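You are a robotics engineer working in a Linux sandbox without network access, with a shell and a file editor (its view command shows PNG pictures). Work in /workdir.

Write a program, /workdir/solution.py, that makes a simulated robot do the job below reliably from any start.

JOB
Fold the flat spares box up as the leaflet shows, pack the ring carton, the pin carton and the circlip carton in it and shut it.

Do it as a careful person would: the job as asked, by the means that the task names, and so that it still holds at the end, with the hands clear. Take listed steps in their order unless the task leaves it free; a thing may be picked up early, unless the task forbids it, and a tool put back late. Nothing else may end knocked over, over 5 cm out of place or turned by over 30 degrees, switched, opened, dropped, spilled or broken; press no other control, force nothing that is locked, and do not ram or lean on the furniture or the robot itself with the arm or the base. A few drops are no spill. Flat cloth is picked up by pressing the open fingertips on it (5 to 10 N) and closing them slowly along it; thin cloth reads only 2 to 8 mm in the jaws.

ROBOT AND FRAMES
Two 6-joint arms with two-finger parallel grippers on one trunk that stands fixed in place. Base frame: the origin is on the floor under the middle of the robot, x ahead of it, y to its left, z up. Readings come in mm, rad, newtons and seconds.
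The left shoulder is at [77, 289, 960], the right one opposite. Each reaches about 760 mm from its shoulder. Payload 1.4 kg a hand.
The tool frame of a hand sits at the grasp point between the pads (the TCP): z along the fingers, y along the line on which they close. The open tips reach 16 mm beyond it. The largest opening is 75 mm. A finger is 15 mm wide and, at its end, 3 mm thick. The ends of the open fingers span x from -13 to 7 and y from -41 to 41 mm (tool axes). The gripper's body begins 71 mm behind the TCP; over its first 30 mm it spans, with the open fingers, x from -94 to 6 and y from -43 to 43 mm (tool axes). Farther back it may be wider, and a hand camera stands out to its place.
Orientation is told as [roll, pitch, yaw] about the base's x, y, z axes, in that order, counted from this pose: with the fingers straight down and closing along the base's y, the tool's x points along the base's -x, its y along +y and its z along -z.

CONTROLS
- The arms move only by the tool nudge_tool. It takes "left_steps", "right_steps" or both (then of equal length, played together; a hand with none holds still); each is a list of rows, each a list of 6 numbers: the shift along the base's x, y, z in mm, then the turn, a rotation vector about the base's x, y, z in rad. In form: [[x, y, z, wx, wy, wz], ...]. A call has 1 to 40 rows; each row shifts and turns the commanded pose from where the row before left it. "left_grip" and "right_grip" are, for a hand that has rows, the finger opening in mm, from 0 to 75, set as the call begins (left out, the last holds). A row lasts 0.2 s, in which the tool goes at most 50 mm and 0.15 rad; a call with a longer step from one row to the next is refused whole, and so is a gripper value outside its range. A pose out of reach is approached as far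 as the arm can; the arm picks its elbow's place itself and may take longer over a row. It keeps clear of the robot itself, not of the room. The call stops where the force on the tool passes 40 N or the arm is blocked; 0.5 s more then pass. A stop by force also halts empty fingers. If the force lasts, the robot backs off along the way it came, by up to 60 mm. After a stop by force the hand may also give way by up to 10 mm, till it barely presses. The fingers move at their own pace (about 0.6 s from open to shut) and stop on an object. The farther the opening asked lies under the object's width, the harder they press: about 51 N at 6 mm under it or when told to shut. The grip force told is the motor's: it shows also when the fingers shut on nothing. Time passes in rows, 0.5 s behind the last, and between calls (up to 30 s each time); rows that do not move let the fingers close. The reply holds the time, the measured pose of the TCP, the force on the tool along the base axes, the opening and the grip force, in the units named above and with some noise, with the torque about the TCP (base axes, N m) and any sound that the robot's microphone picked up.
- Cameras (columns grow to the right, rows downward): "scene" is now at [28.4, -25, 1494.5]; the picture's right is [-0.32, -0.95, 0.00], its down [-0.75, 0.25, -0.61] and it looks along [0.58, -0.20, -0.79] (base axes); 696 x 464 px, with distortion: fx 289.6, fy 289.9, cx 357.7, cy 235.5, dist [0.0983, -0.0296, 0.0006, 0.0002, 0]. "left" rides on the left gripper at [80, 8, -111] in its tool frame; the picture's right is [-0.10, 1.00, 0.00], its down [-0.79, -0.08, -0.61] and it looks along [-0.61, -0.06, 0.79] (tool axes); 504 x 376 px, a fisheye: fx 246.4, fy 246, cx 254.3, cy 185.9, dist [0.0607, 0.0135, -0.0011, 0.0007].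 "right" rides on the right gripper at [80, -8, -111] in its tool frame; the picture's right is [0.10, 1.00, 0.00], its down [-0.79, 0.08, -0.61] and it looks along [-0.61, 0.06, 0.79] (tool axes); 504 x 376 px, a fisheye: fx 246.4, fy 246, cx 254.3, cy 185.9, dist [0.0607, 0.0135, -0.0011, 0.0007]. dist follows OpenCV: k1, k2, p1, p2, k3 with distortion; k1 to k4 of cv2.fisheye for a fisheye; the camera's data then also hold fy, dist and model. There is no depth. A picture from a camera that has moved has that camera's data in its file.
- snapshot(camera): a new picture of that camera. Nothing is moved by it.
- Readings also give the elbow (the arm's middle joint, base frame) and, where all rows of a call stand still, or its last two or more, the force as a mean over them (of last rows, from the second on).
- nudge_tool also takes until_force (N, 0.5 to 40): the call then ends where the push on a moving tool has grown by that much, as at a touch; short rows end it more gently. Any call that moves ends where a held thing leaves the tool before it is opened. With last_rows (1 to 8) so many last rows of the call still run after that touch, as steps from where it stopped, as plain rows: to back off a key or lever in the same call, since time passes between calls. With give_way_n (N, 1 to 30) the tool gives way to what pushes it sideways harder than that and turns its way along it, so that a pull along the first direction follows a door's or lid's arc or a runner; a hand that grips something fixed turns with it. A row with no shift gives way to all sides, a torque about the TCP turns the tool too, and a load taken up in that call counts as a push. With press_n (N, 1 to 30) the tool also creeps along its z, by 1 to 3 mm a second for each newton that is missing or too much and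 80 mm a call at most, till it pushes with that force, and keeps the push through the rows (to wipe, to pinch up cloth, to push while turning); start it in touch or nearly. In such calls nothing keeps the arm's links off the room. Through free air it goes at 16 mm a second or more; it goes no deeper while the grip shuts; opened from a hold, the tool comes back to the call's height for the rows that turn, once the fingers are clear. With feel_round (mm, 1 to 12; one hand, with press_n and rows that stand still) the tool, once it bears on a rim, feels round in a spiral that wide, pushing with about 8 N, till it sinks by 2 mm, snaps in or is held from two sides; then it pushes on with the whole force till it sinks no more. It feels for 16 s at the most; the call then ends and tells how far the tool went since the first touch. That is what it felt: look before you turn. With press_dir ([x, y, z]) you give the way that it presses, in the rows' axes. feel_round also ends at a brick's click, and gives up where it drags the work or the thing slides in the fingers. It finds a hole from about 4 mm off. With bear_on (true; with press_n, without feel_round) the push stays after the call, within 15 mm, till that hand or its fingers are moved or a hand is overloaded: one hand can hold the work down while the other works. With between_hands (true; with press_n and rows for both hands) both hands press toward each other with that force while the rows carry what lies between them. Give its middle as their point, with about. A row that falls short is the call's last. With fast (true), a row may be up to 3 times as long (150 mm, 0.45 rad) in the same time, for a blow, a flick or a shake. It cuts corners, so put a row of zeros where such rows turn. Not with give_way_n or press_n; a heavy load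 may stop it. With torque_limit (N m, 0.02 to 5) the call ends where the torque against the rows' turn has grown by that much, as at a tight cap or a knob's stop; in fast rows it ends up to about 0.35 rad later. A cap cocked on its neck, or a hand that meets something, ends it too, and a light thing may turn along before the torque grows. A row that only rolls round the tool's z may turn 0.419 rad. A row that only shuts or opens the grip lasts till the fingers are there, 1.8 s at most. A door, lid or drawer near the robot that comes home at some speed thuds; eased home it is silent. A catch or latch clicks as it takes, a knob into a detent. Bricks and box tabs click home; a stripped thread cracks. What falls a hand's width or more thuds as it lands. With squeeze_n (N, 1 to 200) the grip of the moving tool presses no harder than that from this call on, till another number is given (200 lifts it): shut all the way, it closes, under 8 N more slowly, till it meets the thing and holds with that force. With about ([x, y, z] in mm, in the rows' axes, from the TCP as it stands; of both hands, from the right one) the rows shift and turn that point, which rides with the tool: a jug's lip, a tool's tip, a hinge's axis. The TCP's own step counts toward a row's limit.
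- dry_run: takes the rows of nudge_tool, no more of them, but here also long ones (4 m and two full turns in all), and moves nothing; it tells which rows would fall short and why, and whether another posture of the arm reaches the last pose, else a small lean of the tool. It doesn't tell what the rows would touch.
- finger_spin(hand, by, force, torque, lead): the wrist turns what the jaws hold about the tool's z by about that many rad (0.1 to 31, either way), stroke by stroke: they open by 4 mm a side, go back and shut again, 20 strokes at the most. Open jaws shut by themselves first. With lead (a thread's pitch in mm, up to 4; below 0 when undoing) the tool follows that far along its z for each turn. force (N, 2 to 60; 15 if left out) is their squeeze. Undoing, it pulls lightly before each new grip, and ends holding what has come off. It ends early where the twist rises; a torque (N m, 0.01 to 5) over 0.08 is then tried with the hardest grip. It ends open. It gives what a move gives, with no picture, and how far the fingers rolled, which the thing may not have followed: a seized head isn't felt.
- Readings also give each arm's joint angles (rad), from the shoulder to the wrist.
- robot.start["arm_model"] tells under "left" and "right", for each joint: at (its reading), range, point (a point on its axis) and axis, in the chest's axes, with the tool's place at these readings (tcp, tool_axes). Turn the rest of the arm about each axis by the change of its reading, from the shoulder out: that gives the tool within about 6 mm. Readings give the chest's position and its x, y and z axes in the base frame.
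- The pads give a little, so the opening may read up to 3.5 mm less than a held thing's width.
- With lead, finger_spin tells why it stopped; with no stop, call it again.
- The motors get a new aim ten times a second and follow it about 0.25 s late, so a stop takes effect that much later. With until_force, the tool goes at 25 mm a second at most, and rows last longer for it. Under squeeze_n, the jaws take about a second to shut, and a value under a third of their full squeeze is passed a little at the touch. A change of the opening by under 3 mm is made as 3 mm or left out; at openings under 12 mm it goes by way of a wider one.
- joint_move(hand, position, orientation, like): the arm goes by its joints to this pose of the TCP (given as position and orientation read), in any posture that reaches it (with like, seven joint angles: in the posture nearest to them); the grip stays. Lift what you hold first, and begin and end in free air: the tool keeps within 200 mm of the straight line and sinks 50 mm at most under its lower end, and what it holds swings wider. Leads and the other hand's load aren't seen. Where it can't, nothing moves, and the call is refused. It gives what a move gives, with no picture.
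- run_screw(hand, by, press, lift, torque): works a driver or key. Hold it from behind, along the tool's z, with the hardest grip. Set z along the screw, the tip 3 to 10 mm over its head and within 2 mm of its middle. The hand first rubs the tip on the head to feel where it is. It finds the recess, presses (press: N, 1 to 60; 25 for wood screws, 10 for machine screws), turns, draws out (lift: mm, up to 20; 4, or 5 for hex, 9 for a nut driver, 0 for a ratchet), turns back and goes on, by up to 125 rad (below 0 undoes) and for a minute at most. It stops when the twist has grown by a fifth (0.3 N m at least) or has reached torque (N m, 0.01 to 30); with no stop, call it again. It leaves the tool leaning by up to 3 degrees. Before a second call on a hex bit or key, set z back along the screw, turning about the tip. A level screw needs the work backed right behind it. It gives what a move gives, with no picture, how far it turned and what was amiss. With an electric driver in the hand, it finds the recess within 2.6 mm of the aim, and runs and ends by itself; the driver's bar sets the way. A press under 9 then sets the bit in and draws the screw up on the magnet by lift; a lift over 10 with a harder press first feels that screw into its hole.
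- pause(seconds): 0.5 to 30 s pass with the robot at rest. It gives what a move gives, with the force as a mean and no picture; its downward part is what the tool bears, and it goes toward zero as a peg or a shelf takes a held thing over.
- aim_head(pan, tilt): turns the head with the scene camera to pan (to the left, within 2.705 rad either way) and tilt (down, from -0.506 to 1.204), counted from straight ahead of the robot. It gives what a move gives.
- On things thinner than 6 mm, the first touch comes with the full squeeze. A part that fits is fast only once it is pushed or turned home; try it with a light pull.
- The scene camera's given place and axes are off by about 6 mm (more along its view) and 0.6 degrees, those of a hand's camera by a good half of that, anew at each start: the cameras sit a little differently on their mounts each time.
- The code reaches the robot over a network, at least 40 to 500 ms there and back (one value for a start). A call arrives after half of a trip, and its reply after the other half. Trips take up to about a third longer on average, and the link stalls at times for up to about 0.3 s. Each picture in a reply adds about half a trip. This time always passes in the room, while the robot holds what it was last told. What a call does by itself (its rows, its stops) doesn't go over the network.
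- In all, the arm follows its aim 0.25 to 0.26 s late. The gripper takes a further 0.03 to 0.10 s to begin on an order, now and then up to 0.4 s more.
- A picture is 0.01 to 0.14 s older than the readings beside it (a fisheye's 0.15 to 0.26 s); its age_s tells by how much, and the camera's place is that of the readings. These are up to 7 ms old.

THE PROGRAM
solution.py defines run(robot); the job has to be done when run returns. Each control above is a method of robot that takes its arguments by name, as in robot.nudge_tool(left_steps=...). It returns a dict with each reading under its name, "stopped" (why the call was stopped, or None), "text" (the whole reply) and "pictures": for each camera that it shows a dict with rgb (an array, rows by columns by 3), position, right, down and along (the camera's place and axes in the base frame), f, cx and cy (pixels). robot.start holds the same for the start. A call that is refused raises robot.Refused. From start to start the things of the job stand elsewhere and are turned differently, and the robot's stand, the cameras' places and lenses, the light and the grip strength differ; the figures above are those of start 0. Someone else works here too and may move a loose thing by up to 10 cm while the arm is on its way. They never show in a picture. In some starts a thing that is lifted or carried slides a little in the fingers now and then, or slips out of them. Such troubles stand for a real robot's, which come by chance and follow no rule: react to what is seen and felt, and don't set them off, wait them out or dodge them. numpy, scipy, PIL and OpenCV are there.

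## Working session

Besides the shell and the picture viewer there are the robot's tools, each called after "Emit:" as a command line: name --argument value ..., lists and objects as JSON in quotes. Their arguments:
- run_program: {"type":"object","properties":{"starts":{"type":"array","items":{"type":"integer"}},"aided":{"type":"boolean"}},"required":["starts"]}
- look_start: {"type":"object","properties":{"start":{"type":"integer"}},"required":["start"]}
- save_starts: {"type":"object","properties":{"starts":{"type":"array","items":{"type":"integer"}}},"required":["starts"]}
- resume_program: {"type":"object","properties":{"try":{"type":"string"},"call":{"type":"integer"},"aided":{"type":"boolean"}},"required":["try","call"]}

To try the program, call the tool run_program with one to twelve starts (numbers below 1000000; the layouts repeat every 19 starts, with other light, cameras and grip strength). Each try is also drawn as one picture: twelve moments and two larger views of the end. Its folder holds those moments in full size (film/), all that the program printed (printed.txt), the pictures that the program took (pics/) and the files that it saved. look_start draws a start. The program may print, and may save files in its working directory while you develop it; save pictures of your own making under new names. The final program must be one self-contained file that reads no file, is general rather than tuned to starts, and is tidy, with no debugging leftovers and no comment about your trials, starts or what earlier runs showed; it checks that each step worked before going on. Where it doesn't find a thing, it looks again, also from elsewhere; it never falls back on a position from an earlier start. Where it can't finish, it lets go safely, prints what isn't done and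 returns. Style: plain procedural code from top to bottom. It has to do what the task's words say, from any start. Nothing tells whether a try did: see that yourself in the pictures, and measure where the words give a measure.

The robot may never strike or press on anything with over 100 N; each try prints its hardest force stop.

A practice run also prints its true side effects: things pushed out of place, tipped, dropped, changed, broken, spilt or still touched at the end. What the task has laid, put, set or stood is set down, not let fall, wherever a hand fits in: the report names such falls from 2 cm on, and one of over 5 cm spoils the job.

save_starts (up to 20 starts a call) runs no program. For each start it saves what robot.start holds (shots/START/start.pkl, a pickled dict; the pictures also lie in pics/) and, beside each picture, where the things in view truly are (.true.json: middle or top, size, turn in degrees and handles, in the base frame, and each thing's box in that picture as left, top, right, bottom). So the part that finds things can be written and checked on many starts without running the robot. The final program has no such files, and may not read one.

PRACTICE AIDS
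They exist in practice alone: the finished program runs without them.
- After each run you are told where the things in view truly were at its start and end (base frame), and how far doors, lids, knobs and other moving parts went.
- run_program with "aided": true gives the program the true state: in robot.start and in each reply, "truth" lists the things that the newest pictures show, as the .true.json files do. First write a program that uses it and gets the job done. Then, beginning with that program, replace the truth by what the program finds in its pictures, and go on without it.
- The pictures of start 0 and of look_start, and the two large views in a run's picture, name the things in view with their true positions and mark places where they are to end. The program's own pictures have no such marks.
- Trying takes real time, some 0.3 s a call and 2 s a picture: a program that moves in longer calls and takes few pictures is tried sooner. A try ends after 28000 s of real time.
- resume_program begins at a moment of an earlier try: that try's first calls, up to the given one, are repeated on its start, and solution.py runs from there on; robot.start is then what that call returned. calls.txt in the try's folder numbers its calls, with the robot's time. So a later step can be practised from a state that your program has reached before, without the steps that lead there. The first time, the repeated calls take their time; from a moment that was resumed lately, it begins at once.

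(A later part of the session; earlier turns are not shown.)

```bash
cd /workdir; cat src/d_motion.py src/e_survey.py src/z_dev.py dev/common.py build.py
```

```text
# ---------------------------------------------------------------- moving

ROW_SHIFT, ROW_TURN = 46.0, 0.14


def lead_joints(job, hand, path, offset=0.0):
    """Aims that make the joints follow path in spite of their friction, and the way each last went."""
    arm = job.arms[hand]
    lag = joint_lag(job, hand, path)
    play = arm_errors(job, hand)[0][5]
    before, way = arm.q + play * arm.way - JOINT_FLEX * joint_strain(job, hand), arm.way.copy()
    aims = []
    for q, dead, push in zip(path, lag, offset + 0 * path):
        way = np.clip(way + (q - before) / 0.0015, -1, 1)
        aims.append(q + way * (dead - play) + push)
        before = q
    return np.array(aims), way


def rows_for(hand, aims):
    """Splits each step between aims so that no row is too long. Returns the number of rows for each step."""
    position, rot = chain(hand, aims)[:2]
    shift = np.linalg.norm(np.diff(position, axis=0), axis=1)
    angle = np.linalg.norm(turn_between(rot[:-1], rot[1:]), axis=1)
    return np.maximum(np.ceil(np.maximum(shift / ROW_SHIFT, angle / ROW_TURN) * 1.04), 1).astype(int)


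def send(job, aims, grips=None, rest=0, **options):
    """Plays joint aims (the same number for each hand named). Returns why it stopped early, or None."""
    aims = {hand: np.vstack([job.arms[hand].aim, a, np.repeat(a[-1:], rest, 0)]) for hand, a in aims.items()}
    parts = np.max([rows_for(hand, a) for hand, a in aims.items()], 0)
    times = np.r_[0, np.concatenate([k + np.arange(1, n + 1) / n for k, n in enumerate(parts)])]
    aims = {hand: np.stack([np.interp(times, np.arange(len(a)), a[:, j]) for j in range(6)], 1)
            for hand, a in aims.items()}
    for first in range(0, len(times) - 1, 40):
        call = dict(options)
        for hand, a in aims.items():
            position, rot = chain(hand, a[first:first + 41])[:2]
            rows = np.hstack([np.diff(position, axis=0), turn_between(rot[:-1], rot[1:])])
            call[hand + "_steps"] = rows.round(6).tolist()
            if first == 0 and grips and grips.get(hand) is not None:
                call[hand + "_grip"] = float(grips[hand])
            job.arms[hand].aim = a[first:first + 41][-1]
        reply = job.robot.nudge_tool(**call)
        take_reply(job, reply)
        if reply["stopped"] or "out of reach" in reply["text"]:
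            for hand in aims:
                job.arms[hand].aim, job.arms[hand].lost = job.arms[hand].q.copy(), 0.03
            return reply["stopped"] or "out of reach"
    return None


def follow(job, paths, grips=None, rest=0, free=False, pushes=None, **options):
    """Moves true hands through poses, one for each row. With free, nothing touches them at the end."""
    aims, ways, starts = {}, {}, {}
    for hand, (positions, rots) in paths.items():
        q, room = motor_joints(job, hand, positions, rots)
        if room.min() < -0.03:
            raise Failed(f"the {hand} hand cannot reach where it is needed")
        offset = push_offset(hand, q, pushes[hand]) if pushes and hand in pushes else 0.0
        aims[hand], ways[hand] = lead_joints(job, hand, q, offset)
        aims[hand] = np.clip(aims[hand], JOINT_LOW + 0.005, JOINT_HIGH - 0.005)
        starts[hand] = np.vstack([job.arms[hand].q, q])
    stopped = send(job, aims, grips, rest, **options)
    for hand in paths:
        job.arms[hand].way = ways[hand]
        if free and not stopped:
            learn_lag(job, hand, starts[hand])
    return stopped


def learn_lag(job, hand, path):
    """After a free move, corrects the aim that the robot is thought to hold, by where the joints came to rest."""
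    arm = job.arms[hand]
    went = np.array([(path[-1] - path[k]) * arm.way for k in range(max(len(path) - 4, 0), len(path) - 1)]).max(0)
    clear = went > 0.006 + 2 * (arm.lost > 0.01) * JOINT_LAG
    lag = joint_lag(job, hand, arm.q)
    miss = (arm.aim - arm.q - arm.way * lag) * clear
    gain = arm.lost ** 2 / (arm.lost ** 2 + 0.003 ** 2)
    arm.aim = arm.aim - gain * miss
    arm.lag_scale = np.clip(arm.lag_scale + 0.08 * (1 - gain) * miss * arm.way / lag, 0.6, 1.6)
    arm.lost = np.hypot(np.sqrt(1 - gain * clear) * arm.lost, 0.0005)


def push_offset(hand, q, forces):
    """How far beyond q the joints have to be aimed for the fingertips to press with these forces (N)."""
    position, rot, points, axes = chain(hand, q)
    lever = np.cross(axes, (position + rot @ TIP)[..., None, :] - points) / 1000
    return (lever * np.asarray(forces, float)[..., None, :]).sum(-1) * (1 / JOINT_STIFFNESS + JOINT_FLEX)


def line(start, end, step=25.0, tip=TIP, rows=None):
    """Poses from start (left out) to end that move the point tip along a straight line."""
    a, b = place(start, tip), place(end, tip)
    rotvec = turn_between(start[1], end[1])
    rows = rows or int(max(np.linalg.norm(b - a) / step, np.linalg.norm(rotvec) / min(step / 220, 0.11))) + 1
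    share = np.arange(1, rows + 1)[:, None] / rows
    rots = turn(share * rotvec) @ start[1]
    return a + share * (b - a) - rots @ tip, rots


def at_tip(point, rot, tip=TIP):
    return np.asarray(point, float) - rot @ tip, rot


def joined(*paths):
    return np.concatenate([p[0] for p in paths]), np.concatenate([p[1] for p in paths])


def settle(job, hand, pose, tip=TIP, within=1.2, tries=4):
    """Corrects a free hand till the point tip is where pose puts it."""
    for _ in range(tries):
        if np.linalg.norm(tip_place(job, hand, tip) - place(pose, tip)) < within:
            break
        follow(job, {hand: line(tool_pose(job, hand), pose, tip=tip, rows=1)}, free=True)


def slide(job, hand, pose, step=25.0, grip=None, tip=TIP, free=True, **options):
    return follow(job, {hand: line(tool_pose(job, hand), pose, step, tip)}, {hand: grip}, free=free, **options)


def swing(job, goals, grips=None, rest=0):
    """Moves hands by their joints to true poses."""
    ends = {hand: motor_joints(job, hand, *pose)[0] for hand, pose in goals.items()}
    rows = max(int(max(np.abs(q - job.arms[hand].q).max() / 0.11,
                       np.linalg.norm(goals[hand][0] - tool_pose(job, hand)[0]) / 38)) for hand, q in ends.items()) + 2
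    share = np.sin(np.arange(1, rows + 1)[:, None] / rows * 1.2) / np.sin(1.2)
    paths = {hand: true_chain(job, hand, job.arms[hand].q + share * (q - job.arms[hand].q), 0.0)[:2]
             for hand, q in ends.items()}
    return follow(job, paths, grips, rest, free=True)


def hand_rotation(heading, lean, lean_heading=None):
    """The fingers' tips lean toward lean_heading; upright, the camera looks toward heading."""
    lean_heading = heading if lean_heading is None else lean_heading
    return spin(2, lean_heading) @ spin(1, -np.asarray(lean)) @ spin(2, heading - np.asarray(lean_heading)) @ DOWN


def bearing(hand, point):
    return np.arctan2(point[1] - ARM_BASE[hand][1], point[0] - ARM_BASE[hand][0])


def park_pose(hand):
    side = np.sign(ARM_BASE[hand][1])
    return np.array([290.0, side * 450, 985.0]), hand_rotation(side * 0.55, 0.15)


# ---------------------------------------------------------------- finding the blank

def in_box(job, point):
    return place(box_pose(job.x), point)


def box_heading(job, way):
    """Base-frame heading of a level direction of the box frame."""
    return job.x[5] + np.arctan2(way[1], way[0])


def look(job, name):
    """Takes a picture and corrects the filter by the box's edges in it."""
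    view = new_view(job, name, take_picture(job, name))
    fit = fit_box(job, view)
    view.good = fit.count >= 25 and fit.share > 0.5
    if view.good:
        absorb_fit(job, fit)
    view.fit = fit
    return view


def aim_head(job, point):
    pan = np.arctan2(point[1], point[0])
    take_reply(job, job.robot.aim_head(pan=float(pan), tilt=1.0))


def locate_blank(job):
    swing(job, {hand: park_pose(hand) for hand in HANDS}, {hand: 75 for hand in HANDS})
    for pan in (0.2, -0.3, 0.7):
        aim_head(job, [1, np.tan(pan)])
        view = new_view(job, "scene", take_picture(job, "scene"))
        score, x, y, yaw = find_blank(job, view)
        if score < 0.5:
            continue
        job.x[[0, 1, 5]] = x, y, wrap(yaw)
        loosen(job, shift=12)
        fit = fit_box(job, view)
        if fit.share > 0.6:
            absorb_fit(job, fit)
            return
    raise Failed("the flat box was not found")


def view_pose(job, hand, target, distance, heading, lean, lean_heading):
    """The hand's pose from which its camera sees target just clear of the fingertips."""
    rot = hand_rotation(heading, lean, lean_heading)
    eye, axes = camera_mount(job, hand)
    return np.asarray(target) - rot @ (eye + distance * unit(axes @ [0, -0.2, 1])), rot


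def calibrate(job, hand):
    """Looks at the flat blank from several postures, which shows the arm's and the camera's errors."""
    middle = in_box(job, [0, 30, 0])
    toward = bearing(hand, middle)
    fingers = 0
    for twist, sideways, distance in ((0, 0, 300), (0.9, 0.3, 260), (-0.9, -0.3, 260), (0, 0, 235)):
        for lean in np.arange(0, 1.0, 0.1):
            tilt = np.hypot(lean, sideways)
            pose = view_pose(job, hand, middle, distance, toward + twist, tilt, toward + np.arctan2(sideways, lean))
            pose[0][2] = max(pose[0][2], job.x[2] + 75)
            if motor_joints(job, hand, *pose)[1] > 0.12:
                swing(job, {hand: pose}, rest=1)
                picture = take_picture(job, hand)
                if fingers < 2:
                    fingers += fit_fingers(job, hand, picture)
                fit = fit_box(job, new_view(job, hand, picture))
                if fit.share > 0.6:
                    absorb_fit(job, fit)
                break
    swing(job, {hand: park_pose(hand)})


def survey(job):
    locate_blank(job)
    for hand in HANDS:
        calibrate(job, hand)


# ---------------------------------------------------------------- DEV HARNESS
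import pickle, copy, base64, time, traceback
np.set_printoptions(precision=1, suppress=True, linewidth=200)
DEV = SimpleNamespace(calls=0, log=[], truth={}, views=[], npic=0)


_out = open('out.txt', 'w')
_print = print


def print(*a, **k):
    _print(*a, file=_out, flush=True)


class Proxy:
    def __init__(self, robot):
        self._r = robot
        self.start = robot.start
        self.Refused = robot.Refused

    def __getattr__(self, name):
        f = getattr(self._r, name)

        def call(**kw):
            DEV.calls += 1
            r = f(**kw)
            if name == 'snapshot':
                DEV.truth = {}
            for t in r.get('truth', []) or []:
                DEV.truth[t['name'].replace('flat spares box ', '')] = t
            DEV.log.append((DEV.calls, name, kw, {k: v for k, v in r.items() if k != 'pictures'}))
            if name != 'snapshot':
                extra = [l for l in r['text'].split('\n') if not l.startswith(('clock', 'left_', 'right_', 'chest', 'head pan', 'left joints', 'right joints', 'stops so far'))]
                if extra:
                    print('   [%d]' % DEV.calls, ' | '.join(extra)[:260])
            return r
        return call


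TRUE_NAMES = ['left side', 'left front ear', 'left back ear', 'right side', 'right front ear', 'right back ear', 'front wall', 'wall top', 'inner wall', 'back wall', 'lid', 'lid flap', 'left lid wing', 'right lid wing']
SHORT = ['s-', 'fe-', 'be-', 's+', 'fe+', 'be+', 'fr', 'rim', 'in', 'bk', 'lid', 'flp', 'w-', 'w+']


def frozen(job):
    return {k: copy.deepcopy(v) for k, v in vars(job).items() if k not in ('robot', 'reply')}


def show(job, label=''):
    t = DEV.truth
    s = '%4d %-14s' % (DEV.calls, label)
    s += ' box %.0f %.0f %.1f y%.1f' % (*job.x[:3], job.x[5] / DEG)
    if 'flat spares box' in t:
        b = t['flat spares box']
        s += ' (%.0f %.0f %.0f y%.0f t%.0f)' % (*b['centre'], b['yaw'], b['tilt'])
    for n, k, a in zip(TRUE_NAMES, SHORT, job.x[FOLDS] / DEG):
        tr = t.get(n, {}).get('now')
        if abs(a) > 1 or (tr and abs(tr) > 1):
            s += ' %s %.0f' % (k, a) + ('/%.0f' % tr if tr is not None else '')
    print(s)


_new_view = new_view


def new_view(job, name, picture):
    ok, buf = cv2.imencode('.png', picture['rgb'])
    DEV.views.append((DEV.calls, name, {k: v for k, v in picture.items() if k != 'rgb'}, buf, frozen(job), dict(DEV.truth)))
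    return _new_view(job, name, picture)


def ckpt(job, label):
    pickle.dump((DEV.calls, frozen(job)), open('ckpt_%s.pkl' % label, 'wb'))
    print('--- %s at call %d, clock %.0f' % (label, DEV.calls, job.reply.get('clock', 0)))


def dev_job(robot):
    robot = Proxy(robot)
    if RESUME is None:
        return new_job(robot), None
    label, blob = RESUME
    DEV.calls, state = pickle.loads(base64.b64decode(blob))
    return SimpleNamespace(robot=robot, reply=robot.start, **state), label


def run(robot):
    job, label = dev_job(robot)
    try:
        for name, step in DEV_STEPS:
            if label is not None and name != label:
                continue
            label = None
            ckpt(job, name)
            step(job)
        ckpt(job, 'end')
    except Exception:
        print(traceback.format_exc(limit=-4))
    finally:
        pickle.dump((DEV.log, DEV.views), open('log.pkl', 'wb'))
def tipbox(job,h,T=TIP): return local(box_pose(job.x),tip_place(job,h,T))
def tr(name): return DEV.truth.get(TRUE_NAMES[SHORT.index(name)],{}).get('now',np.nan)
def tb(): return DEV.truth['flat spares box']['centre']+[DEV.truth['flat spares box']['yaw'],DEV.truth['flat spares box']['tilt']]
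def wait(job,s): take_reply(job,job.robot.pause(seconds=s))
def cheat(job):
    for n,k in zip(TRUE_NAMES,PANELS[1:]):
        t=DEV.truth.get(n,{}).get('now')
        if t is not None: expect(job,k.name,t*DEG,1*DEG)
def trs(): return ' '.join('%s %.0f'%(k,tr(k)) for k in SHORT if abs(tr(k))>1.5)+(' TILT %.0f'%tb()[4] if 'flat spares box' in DEV.truth and tb()[4]>1 else '')
def glance(job,hand):
    pic=take_picture(job,hand); cheat(job); loosen(job,2.5); v=new_view(job,hand,pic); fit=fit_box(job,v)
    if fit.count>=25 and fit.share>.5: absorb_fit(job,fit)
    cheat(job); b=tb() if 'flat spares box' in DEV.truth else [0]*5
    print('%4d %s %.2f/%d box %.0f %.0f %.1f y%.1f (%.0f %.0f y%.0f)'%(DEV.calls,hand[0],fit.share,fit.count,*job.x[:3],job.x[5]/DEG,b[0],b[1],b[3]),trs())
def describe(job,p):
    if p is None: print('   no plan'); return
    B=box_pose(job.x)[1]
    print('   plan',p.hand,'cost %.2f total %.2f'%(p.cost,p.total),'at',p.at,'z',(B.T@p.rot[:,2]*100).round(),'x',(B.T@p.rot[:,0]*100).round(),'hold',p.spot[:2],(B.T@p.hold_rot[:,2]*100).round())
#!/usr/bin/env python3
"""build.py EXPERIMENT [RUN LABEL]: joins src/*.py and a dev script into solution.py"""
import sys,glob,base64,pickle
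parts=[f for f in sorted(glob.glob('/workdir/src/[a-y]_*.py'))]
s=''.join(open(f).read() for f in parts)
if sys.argv[1]!='final':
    res='None'
    if len(sys.argv)>2:
        d=glob.glob(f'/workdir/runs/{int(sys.argv[2]):03d}_*')[0]
        b=open(f'{d}/ckpt_{sys.argv[3]}.pkl','rb').read()
        res=repr((sys.argv[4] if len(sys.argv)>4 else sys.argv[3],base64.b64encode(b).decode())); print('resume',d.split('/')[-1],'call',pickle.loads(b)[0])
    s+='\n\nRESUME = '+res+'\n'+open('/workdir/src/z_dev.py').read()+open('/workdir/dev/common.py').read()+'\n\n'+open(f'/workdir/dev/{sys.argv[1]}.py').read()
open('/workdir/solution.py','w').write(s.rstrip()+'\n')
compile(s,'solution.py','exec')
```

```bash
cd /workdir; cat src/f_plan.py
```

```text
# ---------------------------------------------------------------- keeping clear

FINGER_BALLS = np.array([[x, y, z, r] for xs, y, z, r in (
    ((-4, 3), 1.4, 13, 3), ((-8.5, -2.5, 3.5), 1.9, 7, 3.5), ((-13.5, -5.5, 3), 3, 0, 4.5),
    ((-20.5, -9, 2.5), 4.2, -9, 5.5), ((-28, -13, 2), 5.8, -20, 7), ((-39.5, -19.5, 0.5), 8.3, -34, 9.5),
    ((-63, -42, -21, -1.5), 12, -51, 13)) for x in xs])
BODY_BALLS = np.array([[x, y, -79, 18] for x in (-78, -52, -26, -1) for y in (-31, 0, 31)]
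                      + [[-44, 0, z, 36] for z in (-115, -150, -180)]
                      + [[88, 0, -122, 32], [50, 0, -120, 13], [22, 0, -120, 16]])
# Rows: the joint at which a link begins, a share of its length, the radius, and a shift along the wrist's axis.
LINK_BALLS = np.array([[3, 1, 32, 85], [3, 1, 33, 45], [3, 0.5, 42, 0], [3, 0, 45, 0], [2, 0.85, 42, 0],
                       [2, 0.65, 45, 0], [2, 0.45, 50, 0], [2, 0.22, 60, 0], [2, 0, 68, 0], [1, 0.7, 48, 0],
                       [1, 0.45, 48, 0]])
RADII = np.concatenate([FINGER_BALLS[:, 3], FINGER_BALLS[:, 3], BODY_BALLS[:, 3], LINK_BALLS[:, 2]])
FINGER_SIDE = np.repeat([1, -1, 0], [len(FINGER_BALLS)] * 2 + [len(BODY_BALLS) + len(LINK_BALLS)])
NEAR_TIP = np.concatenate([FINGER_BALLS[:, 2] > -12] * 2 + [np.zeros(len(BODY_BALLS) + len(LINK_BALLS), bool)])
CAMERA_BALL = 2 * len(FINGER_BALLS) + len(BODY_BALLS) - 3
COARSE = ~NEAR_TIP | (RADII == 4.5)
SHELF_MIDDLE, SHELF_HALF = np.array([0.0, 0.0, 870.0]), np.array([168.0, 425.0, 40.0])


def turned(rot, points):
    return np.einsum("...ij,nj->...ni", rot, points)


def arm_balls(hand, q, position, rot, opening):
    """Middles of the balls that cover a hand at these poses, and its arm."""
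    fingers = [(FINGER_BALLS[:, :3] + [0, opening / 2, 0]) * [1, side, 1] for side in (1, -1)]
    points, axes = chain(hand, q)[2:]
    first, share = LINK_BALLS[:, 0].astype(int), LINK_BALLS[:, 1:2]
    links = points[..., first, :] * (1 - share) + points[..., first + 1, :] * share + axes[..., 4:5, :] * LINK_BALLS[:, 3:]
    return np.concatenate([position[..., None, :] + turned(rot, np.vstack(fingers + [BODY_BALLS[:, :3]])), links], -2)


def present_balls(job, hand):
    arm = job.arms[hand]
    return arm_balls(hand, arm.q, *tool_pose(job, hand), arm.opening)


def table_height(job):
    return job.x[2] - HALF_CARD


def shelf_gaps(balls):
    gaps = np.linalg.norm(np.maximum(np.abs(balls - SHELF_MIDDLE) - SHELF_HALF, 0), axis=-1) - RADII - 6
    gaps[..., -2:] = np.inf
    return gaps


def room_gaps(job, balls):
    """Each ball's distance from the table, the robot's shelf, the leaflet and the loose cartons."""
    gaps = np.minimum(shelf_gaps(balls) + RADII, job.leaflet[1] - balls @ job.leaflet[0])
    for middle, radius in job.obstacles.values():
        gaps = np.minimum(gaps, np.linalg.norm(balls - middle, axis=-1) - radius)
    own_arm = np.linalg.norm(balls[..., -6:, :] - balls[..., CAMERA_BALL, None, :], axis=-1) - RADII[-6:]
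    gaps[..., CAMERA_BALL] = np.minimum(gaps[..., CAMERA_BALL], own_arm.min(-1, initial=999))
    return np.minimum(gaps, np.where(NEAR_TIP, np.inf, balls[..., 2] - table_height(job))) - RADII


def card_gaps(poses, balls, touched=(), touching=NEAR_TIP):
    """Each ball's distance from the box. Balls marked in touching may meet the touched and the flat panels."""
    gaps = np.full(balls.shape[:-1], np.inf)
    near = balls[..., :-len(LINK_BALLS) + 5, :]
    part = gaps[..., :near.shape[-2]]
    for panel, pose in zip(PANELS, poses):
        distance = panel_distance(panel, pose, near)
        if panel.name in touched:
            distance = np.where(touching[:near.shape[-2]], np.inf, distance)
        elif pose[1][2, 2] > 0.998:
            distance = np.where(NEAR_TIP[:near.shape[-2]], np.inf, distance)
        np.minimum(part, distance, out=part)
    return gaps - RADII


def arms_gap(balls, others):
    """Least distance of each set of balls from the sets of the other arm."""
    a = balls[..., COARSE, :].astype(np.float32)
    b = others[..., COARSE, :].reshape(-1, 3).astype(np.float32)
    squares = (a * a).sum(-1)[..., None] + (b * b).sum(-1) - 2 * a @ b.T
    gaps = np.sqrt(np.maximum(squares, 0)) - np.resize(RADII[COARSE], len(b)).astype(np.float32)
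    return (gaps.min(-1) - RADII[COARSE]).min(-1)


def present_panels(job):
    return panel_poses(box_pose(job.x), job.x[FOLDS])


def crowding(gap, least, ample):
    """A cost that is 0 for an ample gap, 1 for the least that will do, and soon far more below it."""
    short = np.maximum(ample - gap, 0) / (ample - least)
    return short ** 2 + 30 * np.maximum(short - 1, 0)


def aimed_balls(hand, q, forces, opening):
    """The balls where the motors aim while they push, which the robot keeps clear of itself, and the joints' room."""
    aims = q + push_offset(hand, q, forces)
    return arm_balls(hand, aims, *chain(hand, aims)[:2], opening), np.minimum(aims - JOINT_LOW, JOINT_HIGH - aims).min(-1)


def path_costs(job, hand, positions, rots, opening, stages, forces, touched=(), touching=NEAR_TIP):
    """Rates candidate paths (first axis). stages has the panels' poses at each step (second axis)."""
    q, room = motor_joints(job, hand, positions, rots)
    costs = crowding(room.min(1), 0.06, 0.35) + 40 * (np.abs(np.diff(q, axis=1)) > 1.2).any((1, 2))
    keep = np.flatnonzero(costs < 6)
    balls = arm_balls(hand, q[keep], positions[keep], rots[keep], opening)
    gaps = room_gaps(job, balls)
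    for k, poses in enumerate(stages):
        gaps[:, k] = np.minimum(gaps[:, k], card_gaps(poses, balls[:, k], touched, touching))
    costs = costs[keep] + crowding((gaps / np.where(FINGER_SIDE != 0, 1.0, 2.0)).min((1, 2), initial=99), 3, 10)
    keep, balls, costs = keep[costs < 8], balls[costs < 8], costs[costs < 8]
    aimed, room = aimed_balls(hand, q[keep], np.broadcast_to(forces, positions.shape)[keep], opening)
    costs += crowding(room.min(1), 0.03, 0.12) + crowding(shelf_gaps(aimed).min((1, 2), initial=99), 0, 10)
    costs += job.variety * job.random.random(len(costs))
    return SimpleNamespace(keep=keep, costs=costs, balls=balls, aimed=aimed)


def route_gap(job, hand, joints, opening):
    """Least clearance along straight moves of the joints, where the ends may be nearer to things."""
    q = np.concatenate([np.linspace(a, b, int(np.abs(b - a).max() / 0.04) + 2) for a, b in zip(joints, joints[1:])])
    position, rot = true_chain(job, hand, q, 0.0)[:2]
    balls = arm_balls(hand, q, position, rot, opening)
    gaps = np.minimum(room_gaps(job, balls), card_gaps(present_panels(job), balls)).min(1)
    gaps = np.minimum(gaps, (balls[:, NEAR_TIP, 2].min(1) - table_height(job) - 6))
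    other = job.arms[OTHER[hand]]
    aimed = aimed_balls(OTHER[hand], other.aim, np.zeros(3), other.opening)[0]
    gaps = np.minimum(gaps, arms_gap(balls, np.array([present_balls(job, OTHER[hand]), aimed])) - 12)
    from_end = np.minimum(np.linalg.norm(balls - balls[0], axis=-1).max(1) * 0.2 + min(gaps[0], 15),
                          np.linalg.norm(balls - balls[-1], axis=-1).max(1) * 0.2 + min(gaps[-1], 15))
    return (gaps - np.minimum(from_end - 3, 18)).min()


def find_route(job, hand, goal, opening):
    """Joint positions through which the hand gets clear of everything to the joints goal."""
    start = job.arms[hand].q
    ends = [true_chain(job, hand, q, 0.0)[:2] for q in (start, goal)]
    random = job.random
    best = (-np.inf, None)
    for attempt in range(250):
        route = [start]
        if attempt:
            for end, q in zip(ends, (start, goal)):
                reach = min(25 + 2.5 * attempt, 170)
                inward = unit((ARM_BASE[hand] - end[0]) * [1, 1, 0])
                shift = reach * (EZ * random.uniform(0.4, 1) + inward * random.uniform(0, 0.7)
                                 + random.normal(0, 0.35, 3) * [1, 1, 0] * (attempt > 8))
                via, room = motor_joints(job, hand, end[0] + shift, end[1])
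                route.append(via if room > 0.03 else q + [0, -reach / 600, 0, 0, 0, 0])
            if attempt > 60 and attempt % 2:
                route.insert(2, motor_joints(job, hand, *park_pose(hand))[0] + random.normal(0, 0.2, 6))
        route.append(goal)
        gap = route_gap(job, hand, route, opening)
        if gap >= 0:
            return route
        if gap > best[0]:
            best = (gap, route)
    if best[0] < -10:
        raise Failed(f"no clear way was found for the {hand} hand")
    return best[1]


def travel(job, hand, pose, grip=None, speed=1.0):
    """Takes a free hand to a pose by a clear route."""
    goal, room = motor_joints(job, hand, *pose)
    if room < -0.03:
        raise Failed(f"the {hand} hand cannot reach where it is needed")
    opening = job.arms[hand].opening
    route = find_route(job, hand, goal, opening if grip is None else max(grip, opening))
    fine = np.concatenate([np.linspace(a, b, 30) for a, b in zip(route, route[1:])])
    tips = chain(hand, fine)[0]
    length = np.r_[0, np.cumsum(np.maximum(np.abs(np.diff(fine, axis=0)).max(1) / 0.1,
                                           np.linalg.norm(np.diff(tips, axis=0), axis=1) / 34) + 1e-6)] / speed
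    share = np.sin(np.linspace(0, 1.25, int(length[-1] * 1.2) + 3)[1:]) / np.sin(1.25)
    q = np.stack([np.interp(share * length[-1], length, fine[:, j]) for j in range(6)], 1)
    if follow(job, {hand: true_chain(job, hand, q, 0.0)[:2]}, {hand: grip}, free=True):
        raise Failed(f"the {hand} hand met something on its way")


def stand_off(job, hand, distance=30.0):
    """Draws a hand back from what it touches."""
    position, rot = tool_pose(job, hand)
    job.arms[hand].holds = None
    for way in (EZ - 0.6 * rot[:, 2], EZ + unit((ARM_BASE[hand] - position) * [1, 1, 0]), -rot[:, 2]):
        goal = (position + distance * unit(way), rot)
        if motor_joints(job, hand, *goal)[1] > 0:
            break
    follow(job, {hand: line((position, rot), goal, 12)}, free=True)


def park(job, hand):
    if job.arms[hand].holds is not None:
        stand_off(job, hand)
    if np.linalg.norm(tool_pose(job, hand)[0] - park_pose(hand)[0]) > 40:
        travel(job, hand, park_pose(hand))


# ---------------------------------------------------------------- holding the box down

HOLD_FORCE = 16.0
HOLD_SPOTS = {"floor": grid_points([-64, -32, 0, 32, 64], [-40, 0, 40], [HALF_CARD]),
              "lid": grid_points([-50, -25, 0, 25, 50], [140, 165, 190, 215], [HALF_CARD])}


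def claw_points(opening, sides=(1, -1)):
    """Points along the edges of the fingers' ends."""
    z = np.r_[np.arange(16, 6, -0.5), np.arange(6, -26, -1.5)]
    back, front, thick = (np.interp(-z, -FINGER[:, 0], FINGER[:, k]) for k in (1, 2, 3))
    edges = [np.stack([x, y, z], 1) for x in (back, front) for y in (0 * thick, thick)]
    edges += [np.array([[x, y, 16] for x in np.linspace(-5, 6, 12) for y in (0, 1.25, 2.5)])]
    return np.vstack([(np.vstack(edges) + [0, opening / 2, 0]) * [1, side, 1] for side in sides])


def lowest_point(rot, opening=0.0):
    """The tool's point that is lowest at each of these rotations."""
    points = claw_points(opening)
    points = points[points[:, 2] == 16]
    return points[turned(rot, points)[..., 2].argmin(-1)]


def hold_choices(job, hand, spots, stages):
    """Ways in which the hand could press on the spots (box frame) while the box goes through stages."""
    point = in_box(job, spots)
    toward = bearing(hand, point.mean(0))
    twist, lean, sideways = grid_points([-1.5, -1, -0.5, 0, 0.5, 1, 1.5], [0, 0.2, 0.4, 0.55, 0.7, 0.85],
                                        [-0.5, -0.25, 0, 0.25, 0.5]).T
    rots = hand_rotation(toward + twist, np.hypot(lean, sideways), toward + np.arctan2(sideways, lean))
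    positions = point[:, None] - np.einsum("nij,nj->ni", rots, lowest_point(rots))
    spot, pick = np.divmod(np.arange(len(spots) * len(rots)), len(rots))
    rated = path_costs(job, hand, positions.reshape(-1, 1, 3), rots[pick][:, None], 0, stages[:1], -HOLD_FORCE * EZ)
    spot, pick = spot[rated.keep], pick[rated.keep]
    choices = SimpleNamespace(spots=spots[spot], rots=rots[pick], balls=rated.balls[:, 0], aimed=rated.aimed[:, 0],
                              costs=rated.costs + 0.4 + 0.5 * np.hypot(lean, sideways)[pick] ** 2
                              + 0.03 * twist[pick] ** 2)
    arm = job.arms[hand]
    if arm.holds is not None and np.linalg.norm(spots - arm.holds, axis=1).min() < 1:
        present = dict(spots=arm.holds, rots=np.zeros((3, 3)), balls=present_balls(job, hand), costs=job.variety,
                       aimed=aimed_balls(hand, arm.aim, np.zeros(3), 0)[0])
        for key, value in present.items():
            setattr(choices, key, np.concatenate([getattr(choices, key), [value]]))
    gaps = np.min([card_gaps(poses, choices.balls).min(-1, initial=99) for poses in stages], 0)
    choices.costs += crowding(gaps, 4, 14)
    return choices


def hold_strain(job, spots, support, points, forces):
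    """How near the supporting panel, held at each of the spots, comes to tipping or turning under forces at points."""
    box = box_pose(job.x)
    points, forces = local(box, points), forces @ box[1]
    down = HOLD_FORCE - forces[:, 2]
    centres = (HOLD_FORCE * spots[:, None] - forces[:, 2:] * points + forces * points[:, 2:]) / down[:, None]
    twists = np.cross(points - spots[:, None], forces)[..., 2] / down
    return (crowding(-outside(PANELS[INDEX[support]], centres).max(1), 5, 45)
            + 0.5 * (np.abs(twists).max(1) / 20) ** 2)


def best_few(rated, count):
    """Indices into rated of its cheapest candidates whose hands lie well apart."""
    costs, picks = rated.costs.copy(), []
    body = rated.balls[:, rated.balls.shape[1] // 2, [CAMERA_BALL, CAMERA_BALL - 1]].reshape(len(costs), 6)
    while len(picks) < count and len(costs) and costs.min() < 10:
        picks.append(costs.argmin())
        costs[np.linalg.norm(body - body[picks[-1]], axis=1) < 75] = np.inf
    return picks


def pair_up(job, options, support, stages):
    """Picks the best of the working hand's options that leaves the other hand a way to hold the support down."""
    choices, best = {}, None
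    for option in sorted(options, key=lambda o: o.cost):
        if best and option.cost >= best.total:
            break
        helper = OTHER[option.hand]
        if helper not in choices:
            choices[helper] = hold_choices(job, helper, HOLD_SPOTS[support], stages)
        holds = choices[helper]
        if len(holds.costs) == 0:
            continue
        costs = holds.costs + hold_strain(job, holds.spots, support, option.points, option.forces)
        order = np.argsort(costs)[:600]
        costs = costs[order] + crowding(arms_gap(holds.balls[order], option.balls), 15, 50)
        order, costs = order[np.argsort(costs)[:150]], np.sort(costs)[:150]
        costs += crowding(arms_gap(holds.aimed[order], option.aimed), 3, 18)
        option.total = option.cost + costs.min()
        pick = order[costs.argmin()]
        option.spot, option.hold_rot = holds.spots[pick], holds.rots[pick]
        if best is None or option.total < best.total:
            best = option
    if best is None or best.total > 14:
        raise Failed("the hands cannot both get at the box")
    return best


def press_down(job, hand, spot, rot):
    """Holds the box down with the shut fingers of one hand."""
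    tip = lowest_point(rot)
    if job.arms[hand].holds is not None:
        stand_off(job, hand)
    travel(job, hand, at_tip(in_box(job, spot) + 22 * EZ, rot, tip), 0)
    path = line(tool_pose(job, hand), at_tip(in_box(job, spot), rot, tip), tip=tip, rows=3)
    path = joined(path, *[(path[0][-1:], path[1][-1:])] * 3)
    job.arms[hand].holds = spot
    if follow(job, {hand: path}, pushes={hand: -HOLD_FORCE * np.array([0, 0, 0.1, 0.3, 0.65, 1])[:, None] * EZ}):
        raise Failed(f"the {hand} hand could not hold the box down")


def take_hold(job, plan):
    """Puts the helping hand where the plan wants it, if it is not there yet."""
    helper = OTHER[plan.hand]
    if job.arms[plan.hand].holds is not None:
        stand_off(job, plan.hand)
    if plan.hold_rot.any():
        pose = at_tip(in_box(job, plan.spot), plan.hold_rot)
        balls = arm_balls(helper, motor_joints(job, helper, *pose)[0], *pose, 0)
        if arms_gap(balls, present_balls(job, plan.hand)) < 45:
            park(job, plan.hand)
        press_down(job, helper, plan.spot, plan.hold_rot)
```

```bash
cd /workdir; cat src/g_fold.py dev/x4.py
```

```text
# ---------------------------------------------------------------- bending creases

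CREASE_MOMENT = 0.92  # N mm for each mm of crease, while it yields
KEPT_SHARE = 0.58     # of the angle at which a crease is held for some seconds


def crease_moment(name):
    panel = PANELS[INDEX[name]]
    on_crease = panel.corners[np.abs((panel.corners - panel.point[:2]) @ panel.way[:2]) < 0.1]
    return CREASE_MOMENT * np.linalg.norm(on_crease[0] - on_crease[-1])


def lever(name, spot):
    """Distance on the flat blank from a crease to a spot."""
    panel = PANELS[INDEX[name]]
    return (spot - panel.point[:2]) @ panel.way[:2]


def folded(job, angles):
    """The panels' poses with some creases at other angles. Keys are panel names."""
    folds = job.x[FOLDS].copy()
    for name, angle in angles.items():
        folds[INDEX[name] - 1] = angle
    return panel_poses(box_pose(job.x), folds)


def tool_choices(toward, tilts, leans, twists):
    """Rotations whose fingertips tilt toward a heading and lean across it (degrees)."""
    tilt, lean, twist = grid_points(tilts, leans, twists).T * DEG
    rots = spin(2, toward) @ spin(1, -tilt) @ spin(0, lean) @ spin(2, twist) @ DOWN
    return rots[rots[:, 2, 2] < -0.62]


def heading_of(way):
    return np.arctan2(way[1], way[0])


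def through(job, hand, points, rot, tip, forces=None, **options):
    """Takes the tool's point tip through points, one for each row."""
    points = np.asarray(points, float)
    path = (points - rot @ tip, np.repeat(rot[None], len(points), 0))
    if follow(job, {hand: path}, pushes=None if forces is None else {hand: np.asarray(forces)}, **options):
        raise Failed(f"the {hand} hand was stopped at the box")


def edge_contact(rots, inward):
    """For shut fingers that stand on the table and push the card's edge: the tool's point that meets the edge's
    foot, and by how much (rad) they overhang the edge."""
    points = turned(rots, claw_points(0))
    heights = points[..., 2] - points[..., 2].min(1, keepdims=True)
    lead = points @ inward
    front = np.stack([np.where(heights <= h, lead, -np.inf).max(1) for h in (0.9, 3.0, 7.0)], 1)
    overhang = np.arctan(np.maximum((front[:, 1] - front[:, 0]) / 2.1, (front[:, 2] - front[:, 1]) / 4))
    rows = np.arange(len(rots))
    pick = np.where(heights <= 3, lead, -np.inf).argmax(1)
    return np.einsum("nji,nj->ni", rots, points[rows, pick] - heights[rows, pick, None] * EZ), overhang


def lift_arc(job, lift, spot, shares):
    """The stages of a lift, and at each the edge's foot, the way out from the crease and the finger's force."""
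    rises = lift.rise * np.asarray(shares, float)
    stages = [folded(job, {lift.crease: fold(job, lift.crease) + rise}) for rise in rises]
    points = np.array([place(poses[INDEX[lift.panel]], [*spot, -HALF_CARD]) for poses in stages])
    axes = np.array([poses[INDEX[lift.crease]][1] for poses in stages])
    ways = axes @ PANELS[INDEX[lift.crease]].way
    need = crease_moment(lift.crease) / lever(lift.crease, spot)
    return stages, points, ways, need * np.minimum(rises / 0.2, 1)[:, None] * axes[..., 2] - (2.5 + 1.5 * need) * ways


def plan_lift(job, lift):
    options = []
    for spot in lift.spots:
        stages, points, ways, forces = lift_arc(job, lift, spot, [0, 0, 0.3, 1])
        points[0], forces[0] = points[0] + 12 * ways[0] + 20 * EZ, 0
        choices = tool_choices(heading_of(-ways[0]), np.arange(-40, 33, 8), np.arange(-45, 46, 15), np.arange(0, 360, 30))
        tips, overhang = edge_contact(choices, -ways[0])
        choices, tips, overhang = (a[overhang < 42 * DEG] for a in (choices, tips, overhang))
        rots = np.repeat(choices[:, None], len(points), 1)
        positions = points - np.einsum("nkij,nj->nki", rots, tips)
        for hand in HANDS:
            rated = path_costs(job, hand, positions, rots, 0, stages, forces, [lift.panel])
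            rated.costs += (overhang[rated.keep] / (35 * DEG)) ** 2 + 0.6 * (1 + choices[rated.keep, 2, 2])
            options += [SimpleNamespace(hand=hand, cost=rated.costs[i], balls=rated.balls[i], aimed=rated.aimed[i],
                                        rot=choices[rated.keep[i]], tip=tips[rated.keep[i]], at=spot,
                                        points=points[1:], forces=forces[1:]) for i in best_few(rated, 5)]
    return pair_up(job, options, lift.support, stages[1:])


def lift_edge(job, lift):
    """Pushes a fingertip against an edge that lies on the table and carries it up by friction."""
    plan = plan_lift(job, lift)
    describe(job, plan)
    hand, rot, tip = plan.hand, plan.rot, plan.tip
    take_hold(job, plan)
    shares = [0, 0.07, 0.16, 0.26, 0.38, 0.52, 0.67, 0.83, 1]
    _, points, ways, _ = lift_arc(job, lift, plan.at, shares)
    travel(job, hand, at_tip(points[0] + 12 * ways[0] + 20 * EZ, rot, tip), 0)
    glance(job, hand)
    _, points, ways, forces = lift_arc(job, lift, plan.at, shares)
    out = unit(ways[0] * [1, 1, 0])
    foot = np.r_[points[0, :2], table_height(job)]
    settle(job, hand, at_tip(foot + 9 * out + 9 * EZ, rot, tip), tip, 3, 1)
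    through(job, hand, [foot + a * out + b * EZ for a, b in ((9, 4), (9, 0), (9, 0), (5, 0), (1, 0), (0, 0), (0, 0))],
            rot, tip, [a * forces[0] - b * EZ for a, b in ((0, 0), (0, 1), (0, 3), (0.15, 3), (0.3, 3), (0.6, 3), (1, 2))],
            rest=1)
    miss = tip_place(job, hand, tip) - points[0]
    print('      contact', plan.hand, 'out %.1f up %.1f' % (miss @ out, miss[2]))
    if miss @ out > -12:
        through(job, hand, points[1:] + miss * [1, 1, 0], rot, tip, forces[1:], rest=3)
        miss2 = tip_place(job, hand, tip) - points[-1] - miss * [1, 1, 0]
        print('      lifted', lift.crease, 'miss radial %.1f' % (miss2 @ ways[-1]), trs())
    here = tip_place(job, hand, tip)
    clear = max(here[2], points[-1, 2]) + 4
    through(job, hand, [np.r_[(here + (foot + 14 * out - here) * s)[:2], here[2] + (clear - here[2]) * s]
                        for s in (0.1, 0.4, 0.7, 1)], rot, tip, np.array([0.4, 0, 0, 0])[:, None] * forces[-1], free=True)
    expect(job, lift.crease, fold(job, lift.crease) + 0.4 * lift.rise, 8 * DEG)
    glance(job, hand)


def touch_positions(rots, points, edge_point, outward, push, depth):
    """Tool positions at which the finger (its points) reaches depth past a panel's edge and just touches it."""
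    along = np.cross(outward, push)
    axis = rots[..., 2] - (rots[..., 2] @ along)[:, None] * along
    inward = np.where((axis @ push < 0)[:, None], unit(axis), -outward)
    sideways = np.cross(along, -inward)
    cloud = turned(rots, points)
    deep, lead = np.einsum("cnj,cj->cn", cloud, inward), np.einsum("cnj,cj->cn", cloud, sideways)
    deepest = deep.max(1)
    counted = deep > deepest[:, None] - depth
    lead = np.where(counted, lead, -np.inf)
    near = np.exp((lead - lead.max(1, keepdims=True)) / 0.7)
    middle = (near * (cloud @ along)).sum(1) / near.sum(1)
    return (edge_point + inward * (depth - deepest)[:, None] - sideways * (lead.max(1) + HALF_CARD)[:, None]
            - along * middle[:, None])


def stroke_stages(job, stroke, count):
    """The panels' poses at even steps of a stroke, and the size of its push at each."""
    angles = np.array([list(key.values()) for key in stroke.keys])
    length = np.r_[0, np.cumsum(np.abs(np.diff(angles, axis=0)).max(1) + 1e-6)]
    steps = np.linspace(0, length[-1], count)
    stages = [folded(job, {name: np.interp(s, length, angles[:, k]) for k, name in enumerate(stroke.keys[0])})
              for s in steps]
    return stages, np.interp(steps, length, stroke.pushes)


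def stroke_path(job, stroke, spot, rots, points, stages, sizes):
    """Tool positions and forces (candidate, stage) of a push on a panel."""
    positions, forces = [], []
    for poses, size in zip(stages, sizes):
        origin, axes = poses[INDEX[stroke.panel]]
        outward, push = axes @ stroke.outward, axes[:, 2]
        position = touch_positions(rots, points, place((origin, axes), [*spot, 0]), outward, push, stroke.depth)
        low = position[:, 2] + turned(rots, points[points[:, 2] == 16])[..., 2].min(1) - table_height(job)
        positions.append(position + np.maximum(4 - low, 0)[:, None] * EZ)
        slant = -(rots[..., 2] @ push) / np.maximum(-(rots[..., 2] @ outward) - 0.15, 0.01)
        forces.append(size * (push - np.clip(slant + 0.3, 0, stroke.thrust)[:, None] * outward))
    return np.stack(positions, 1), np.stack(forces, 1)


def entry_shift(stroke, stages, rots):
    """From where the finger first touches to where it waits, clear of the panel."""
    push = stages[0][INDEX[stroke.panel]][1][:, 2]
    across = push - (rots[..., 2] @ push)[..., None] * rots[..., 2]
    return -9 * unit(across * [1, 1, 0])


def plan_stroke(job, stroke):
    stages, sizes = stroke_stages(job, stroke, 5)
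    normals = np.array([poses[INDEX[stroke.panel]][1][:, 2] for poses in stages])
    choices = tool_choices(heading_of(normals.sum(0)), np.arange(-42, 43, 14), np.arange(-42, 43, 14), np.arange(0, 360, 30))
    points = claw_points(0)[::3]
    options = []
    for spot in stroke.spots:
        contacts = np.array([place(poses[INDEX[stroke.panel]], [*spot, 0]) for poses in stages])
        for hand in HANDS:
            near = choices[motor_joints(job, hand, contacts[2] - choices @ TIP, choices)[1] > -0.15]
            if len(near) == 0:
                continue
            positions, forces = stroke_path(job, stroke, spot, near, points, stages, sizes)
            waiting = positions[:, :1] + entry_shift(stroke, stages, near)[:, None] + 25 * EZ
            rated = path_costs(job, hand, np.concatenate([waiting, positions], 1),
                               np.repeat(near[:, None], len(stages) + 1, 1), 0, stages[:1] + stages,
                               np.concatenate([0 * waiting, forces], 1), [stroke.panel], FINGER_SIDE != 0)
            near, positions, forces = near[rated.keep], positions[rated.keep], forces[rated.keep]
            reach = np.linalg.norm(positions + (near @ TIP)[:, None] - contacts, axis=-1)
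            rated.costs += (1.5 * (1 + near[:, 2, 2]) + 0.12 * ((reach / stroke.depth - 1) ** 2).sum(1)
                            + 2 * np.maximum(-(near[:, :, 2] @ normals[:2].T) - 0.85, 0).sum(1))
            options += [SimpleNamespace(hand=hand, cost=rated.costs[i], balls=rated.balls[i], aimed=rated.aimed[i],
                                        rot=near[i], at=spot, points=contacts, forces=forces[i])
                        for i in best_few(rated, 6)]
    return pair_up(job, options, stroke.support, stages)


def play_stroke(job, stroke):
    """Pushes a panel round with the shut fingers, holds it till the crease has set, and lets it come back."""
    plan = plan_stroke(job, stroke)
    describe(job, plan)
    hand, rot, origin = plan.hand, plan.rot, np.zeros(3)
    take_hold(job, plan)
    for last in (False, True):
        stages, sizes = stroke_stages(job, stroke, stroke.rows)
        positions, forces = (a[0] for a in stroke_path(job, stroke, plan.at, rot[None], claw_points(0), stages, sizes))
        waiting = positions[0] + entry_shift(stroke, stages, rot)
        if not last:
            travel(job, hand, (waiting + 25 * EZ, rot), 0)
            glance(job, hand)
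    pushes = np.array([poses[INDEX[stroke.panel]][1][:, 2] for poses in stages])
    forces *= np.minimum(np.arange(1, len(stages) + 1) / 3, 1)[:, None]
    through(job, hand, [waiting + 22 * EZ, waiting + 12 * EZ, waiting + 4 * EZ, waiting, *positions], rot, origin,
            np.vstack([np.zeros((4, 3)), forces]), rest=1)
    extra = 0.0
    for _ in range(3):
        short = (positions[-1] - tool_pose(job, hand)[0]) @ pushes[-1]
        print('      stroke', stroke.panel, hand, 'short %.1f' % short, 'miss', (tool_pose(job, hand)[0] - positions[-1]) @ box_pose(job.x)[1], 'extra %.1f' % extra, trs())
        if short < 1.5 or extra >= stroke.extra:
            break
        extra = min(extra + 0.2 * short + 0.2, stroke.extra)
        through(job, hand, positions[-1:], rot, origin, forces[-1:] + extra * pushes[-1], rest=1)
    take_reply(job, job.robot.pause(seconds=3))
    print('      held', trs())
    back = np.arange(len(stages) - 2, int(stroke.back * len(stages)) - 1, -1)
    fading = sizes[-1] * np.linspace(0.7, -0.3, len(back)).clip(0)
    leaving = positions[back[-1]] - 5 * pushes[back[-1]] * [1, 1, 0]
    through(job, hand, [*positions[back], leaving, leaving + 12 * EZ, leaving + 26 * EZ], rot, origin,
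            np.vstack([fading[:, None] * pushes[back], np.zeros((3, 3))]), free=True)
    glance(job, hand)


def sides(job):
    job.leaflet=(unit([1,0,-.25]),unit([1,0,-.25])@[job.x[0]+290,0,740]); job.random=np.random.default_rng(0); job.variety=0
    for s in (-1,1):
        name='side'+TAG[s]; spots=[np.array([s*144.6,v]) for v in (0,-40,40)]
        for k in range(3):
            lift_edge(job,SimpleNamespace(crease=name,panel=name,spots=spots,rise=45*DEG,support='floor'))
            if fold(job,name)>10*DEG: break
        play_stroke(job,SimpleNamespace(panel=name,keys=[{name:fold(job,name)},{name:140*DEG}],pushes=[3,3.4],spots=spots,outward=s*EX,depth=11,rows=18,thrust=2.2,extra=2,back=.25,support='floor'))
def ears(job):
    for end,sv in (('front',-1),('back',1)):
        for s in (-1,1):
            name=end+' ear'+TAG[s]; wall='side'+TAG[s]; top=150*DEG
            for k in range(3):
                w=fold(job,wall); now=fold(job,name)
                keys=[{name:now,wall:w},{name:now+20*DEG,wall:max(w,92*DEG) if now<40*DEG else w},{name:max(90*DEG,now+25*DEG),wall:w},{name:top,wall:w-15*DEG}]
                play_stroke(job,SimpleNamespace(panel=name,keys=keys,pushes=[1.2]*4,spots=[np.array([s*142.5,sv*(68.3+33)])],outward=s*EX,depth=14,rows=18,thrust=0,extra=1,back=.3,support='floor'))
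                if fold(job,name)>74*DEG: break
                top+=10*DEG
DEV_STEPS=[('survey',survey),('sides',sides),('ears',ears)]
```

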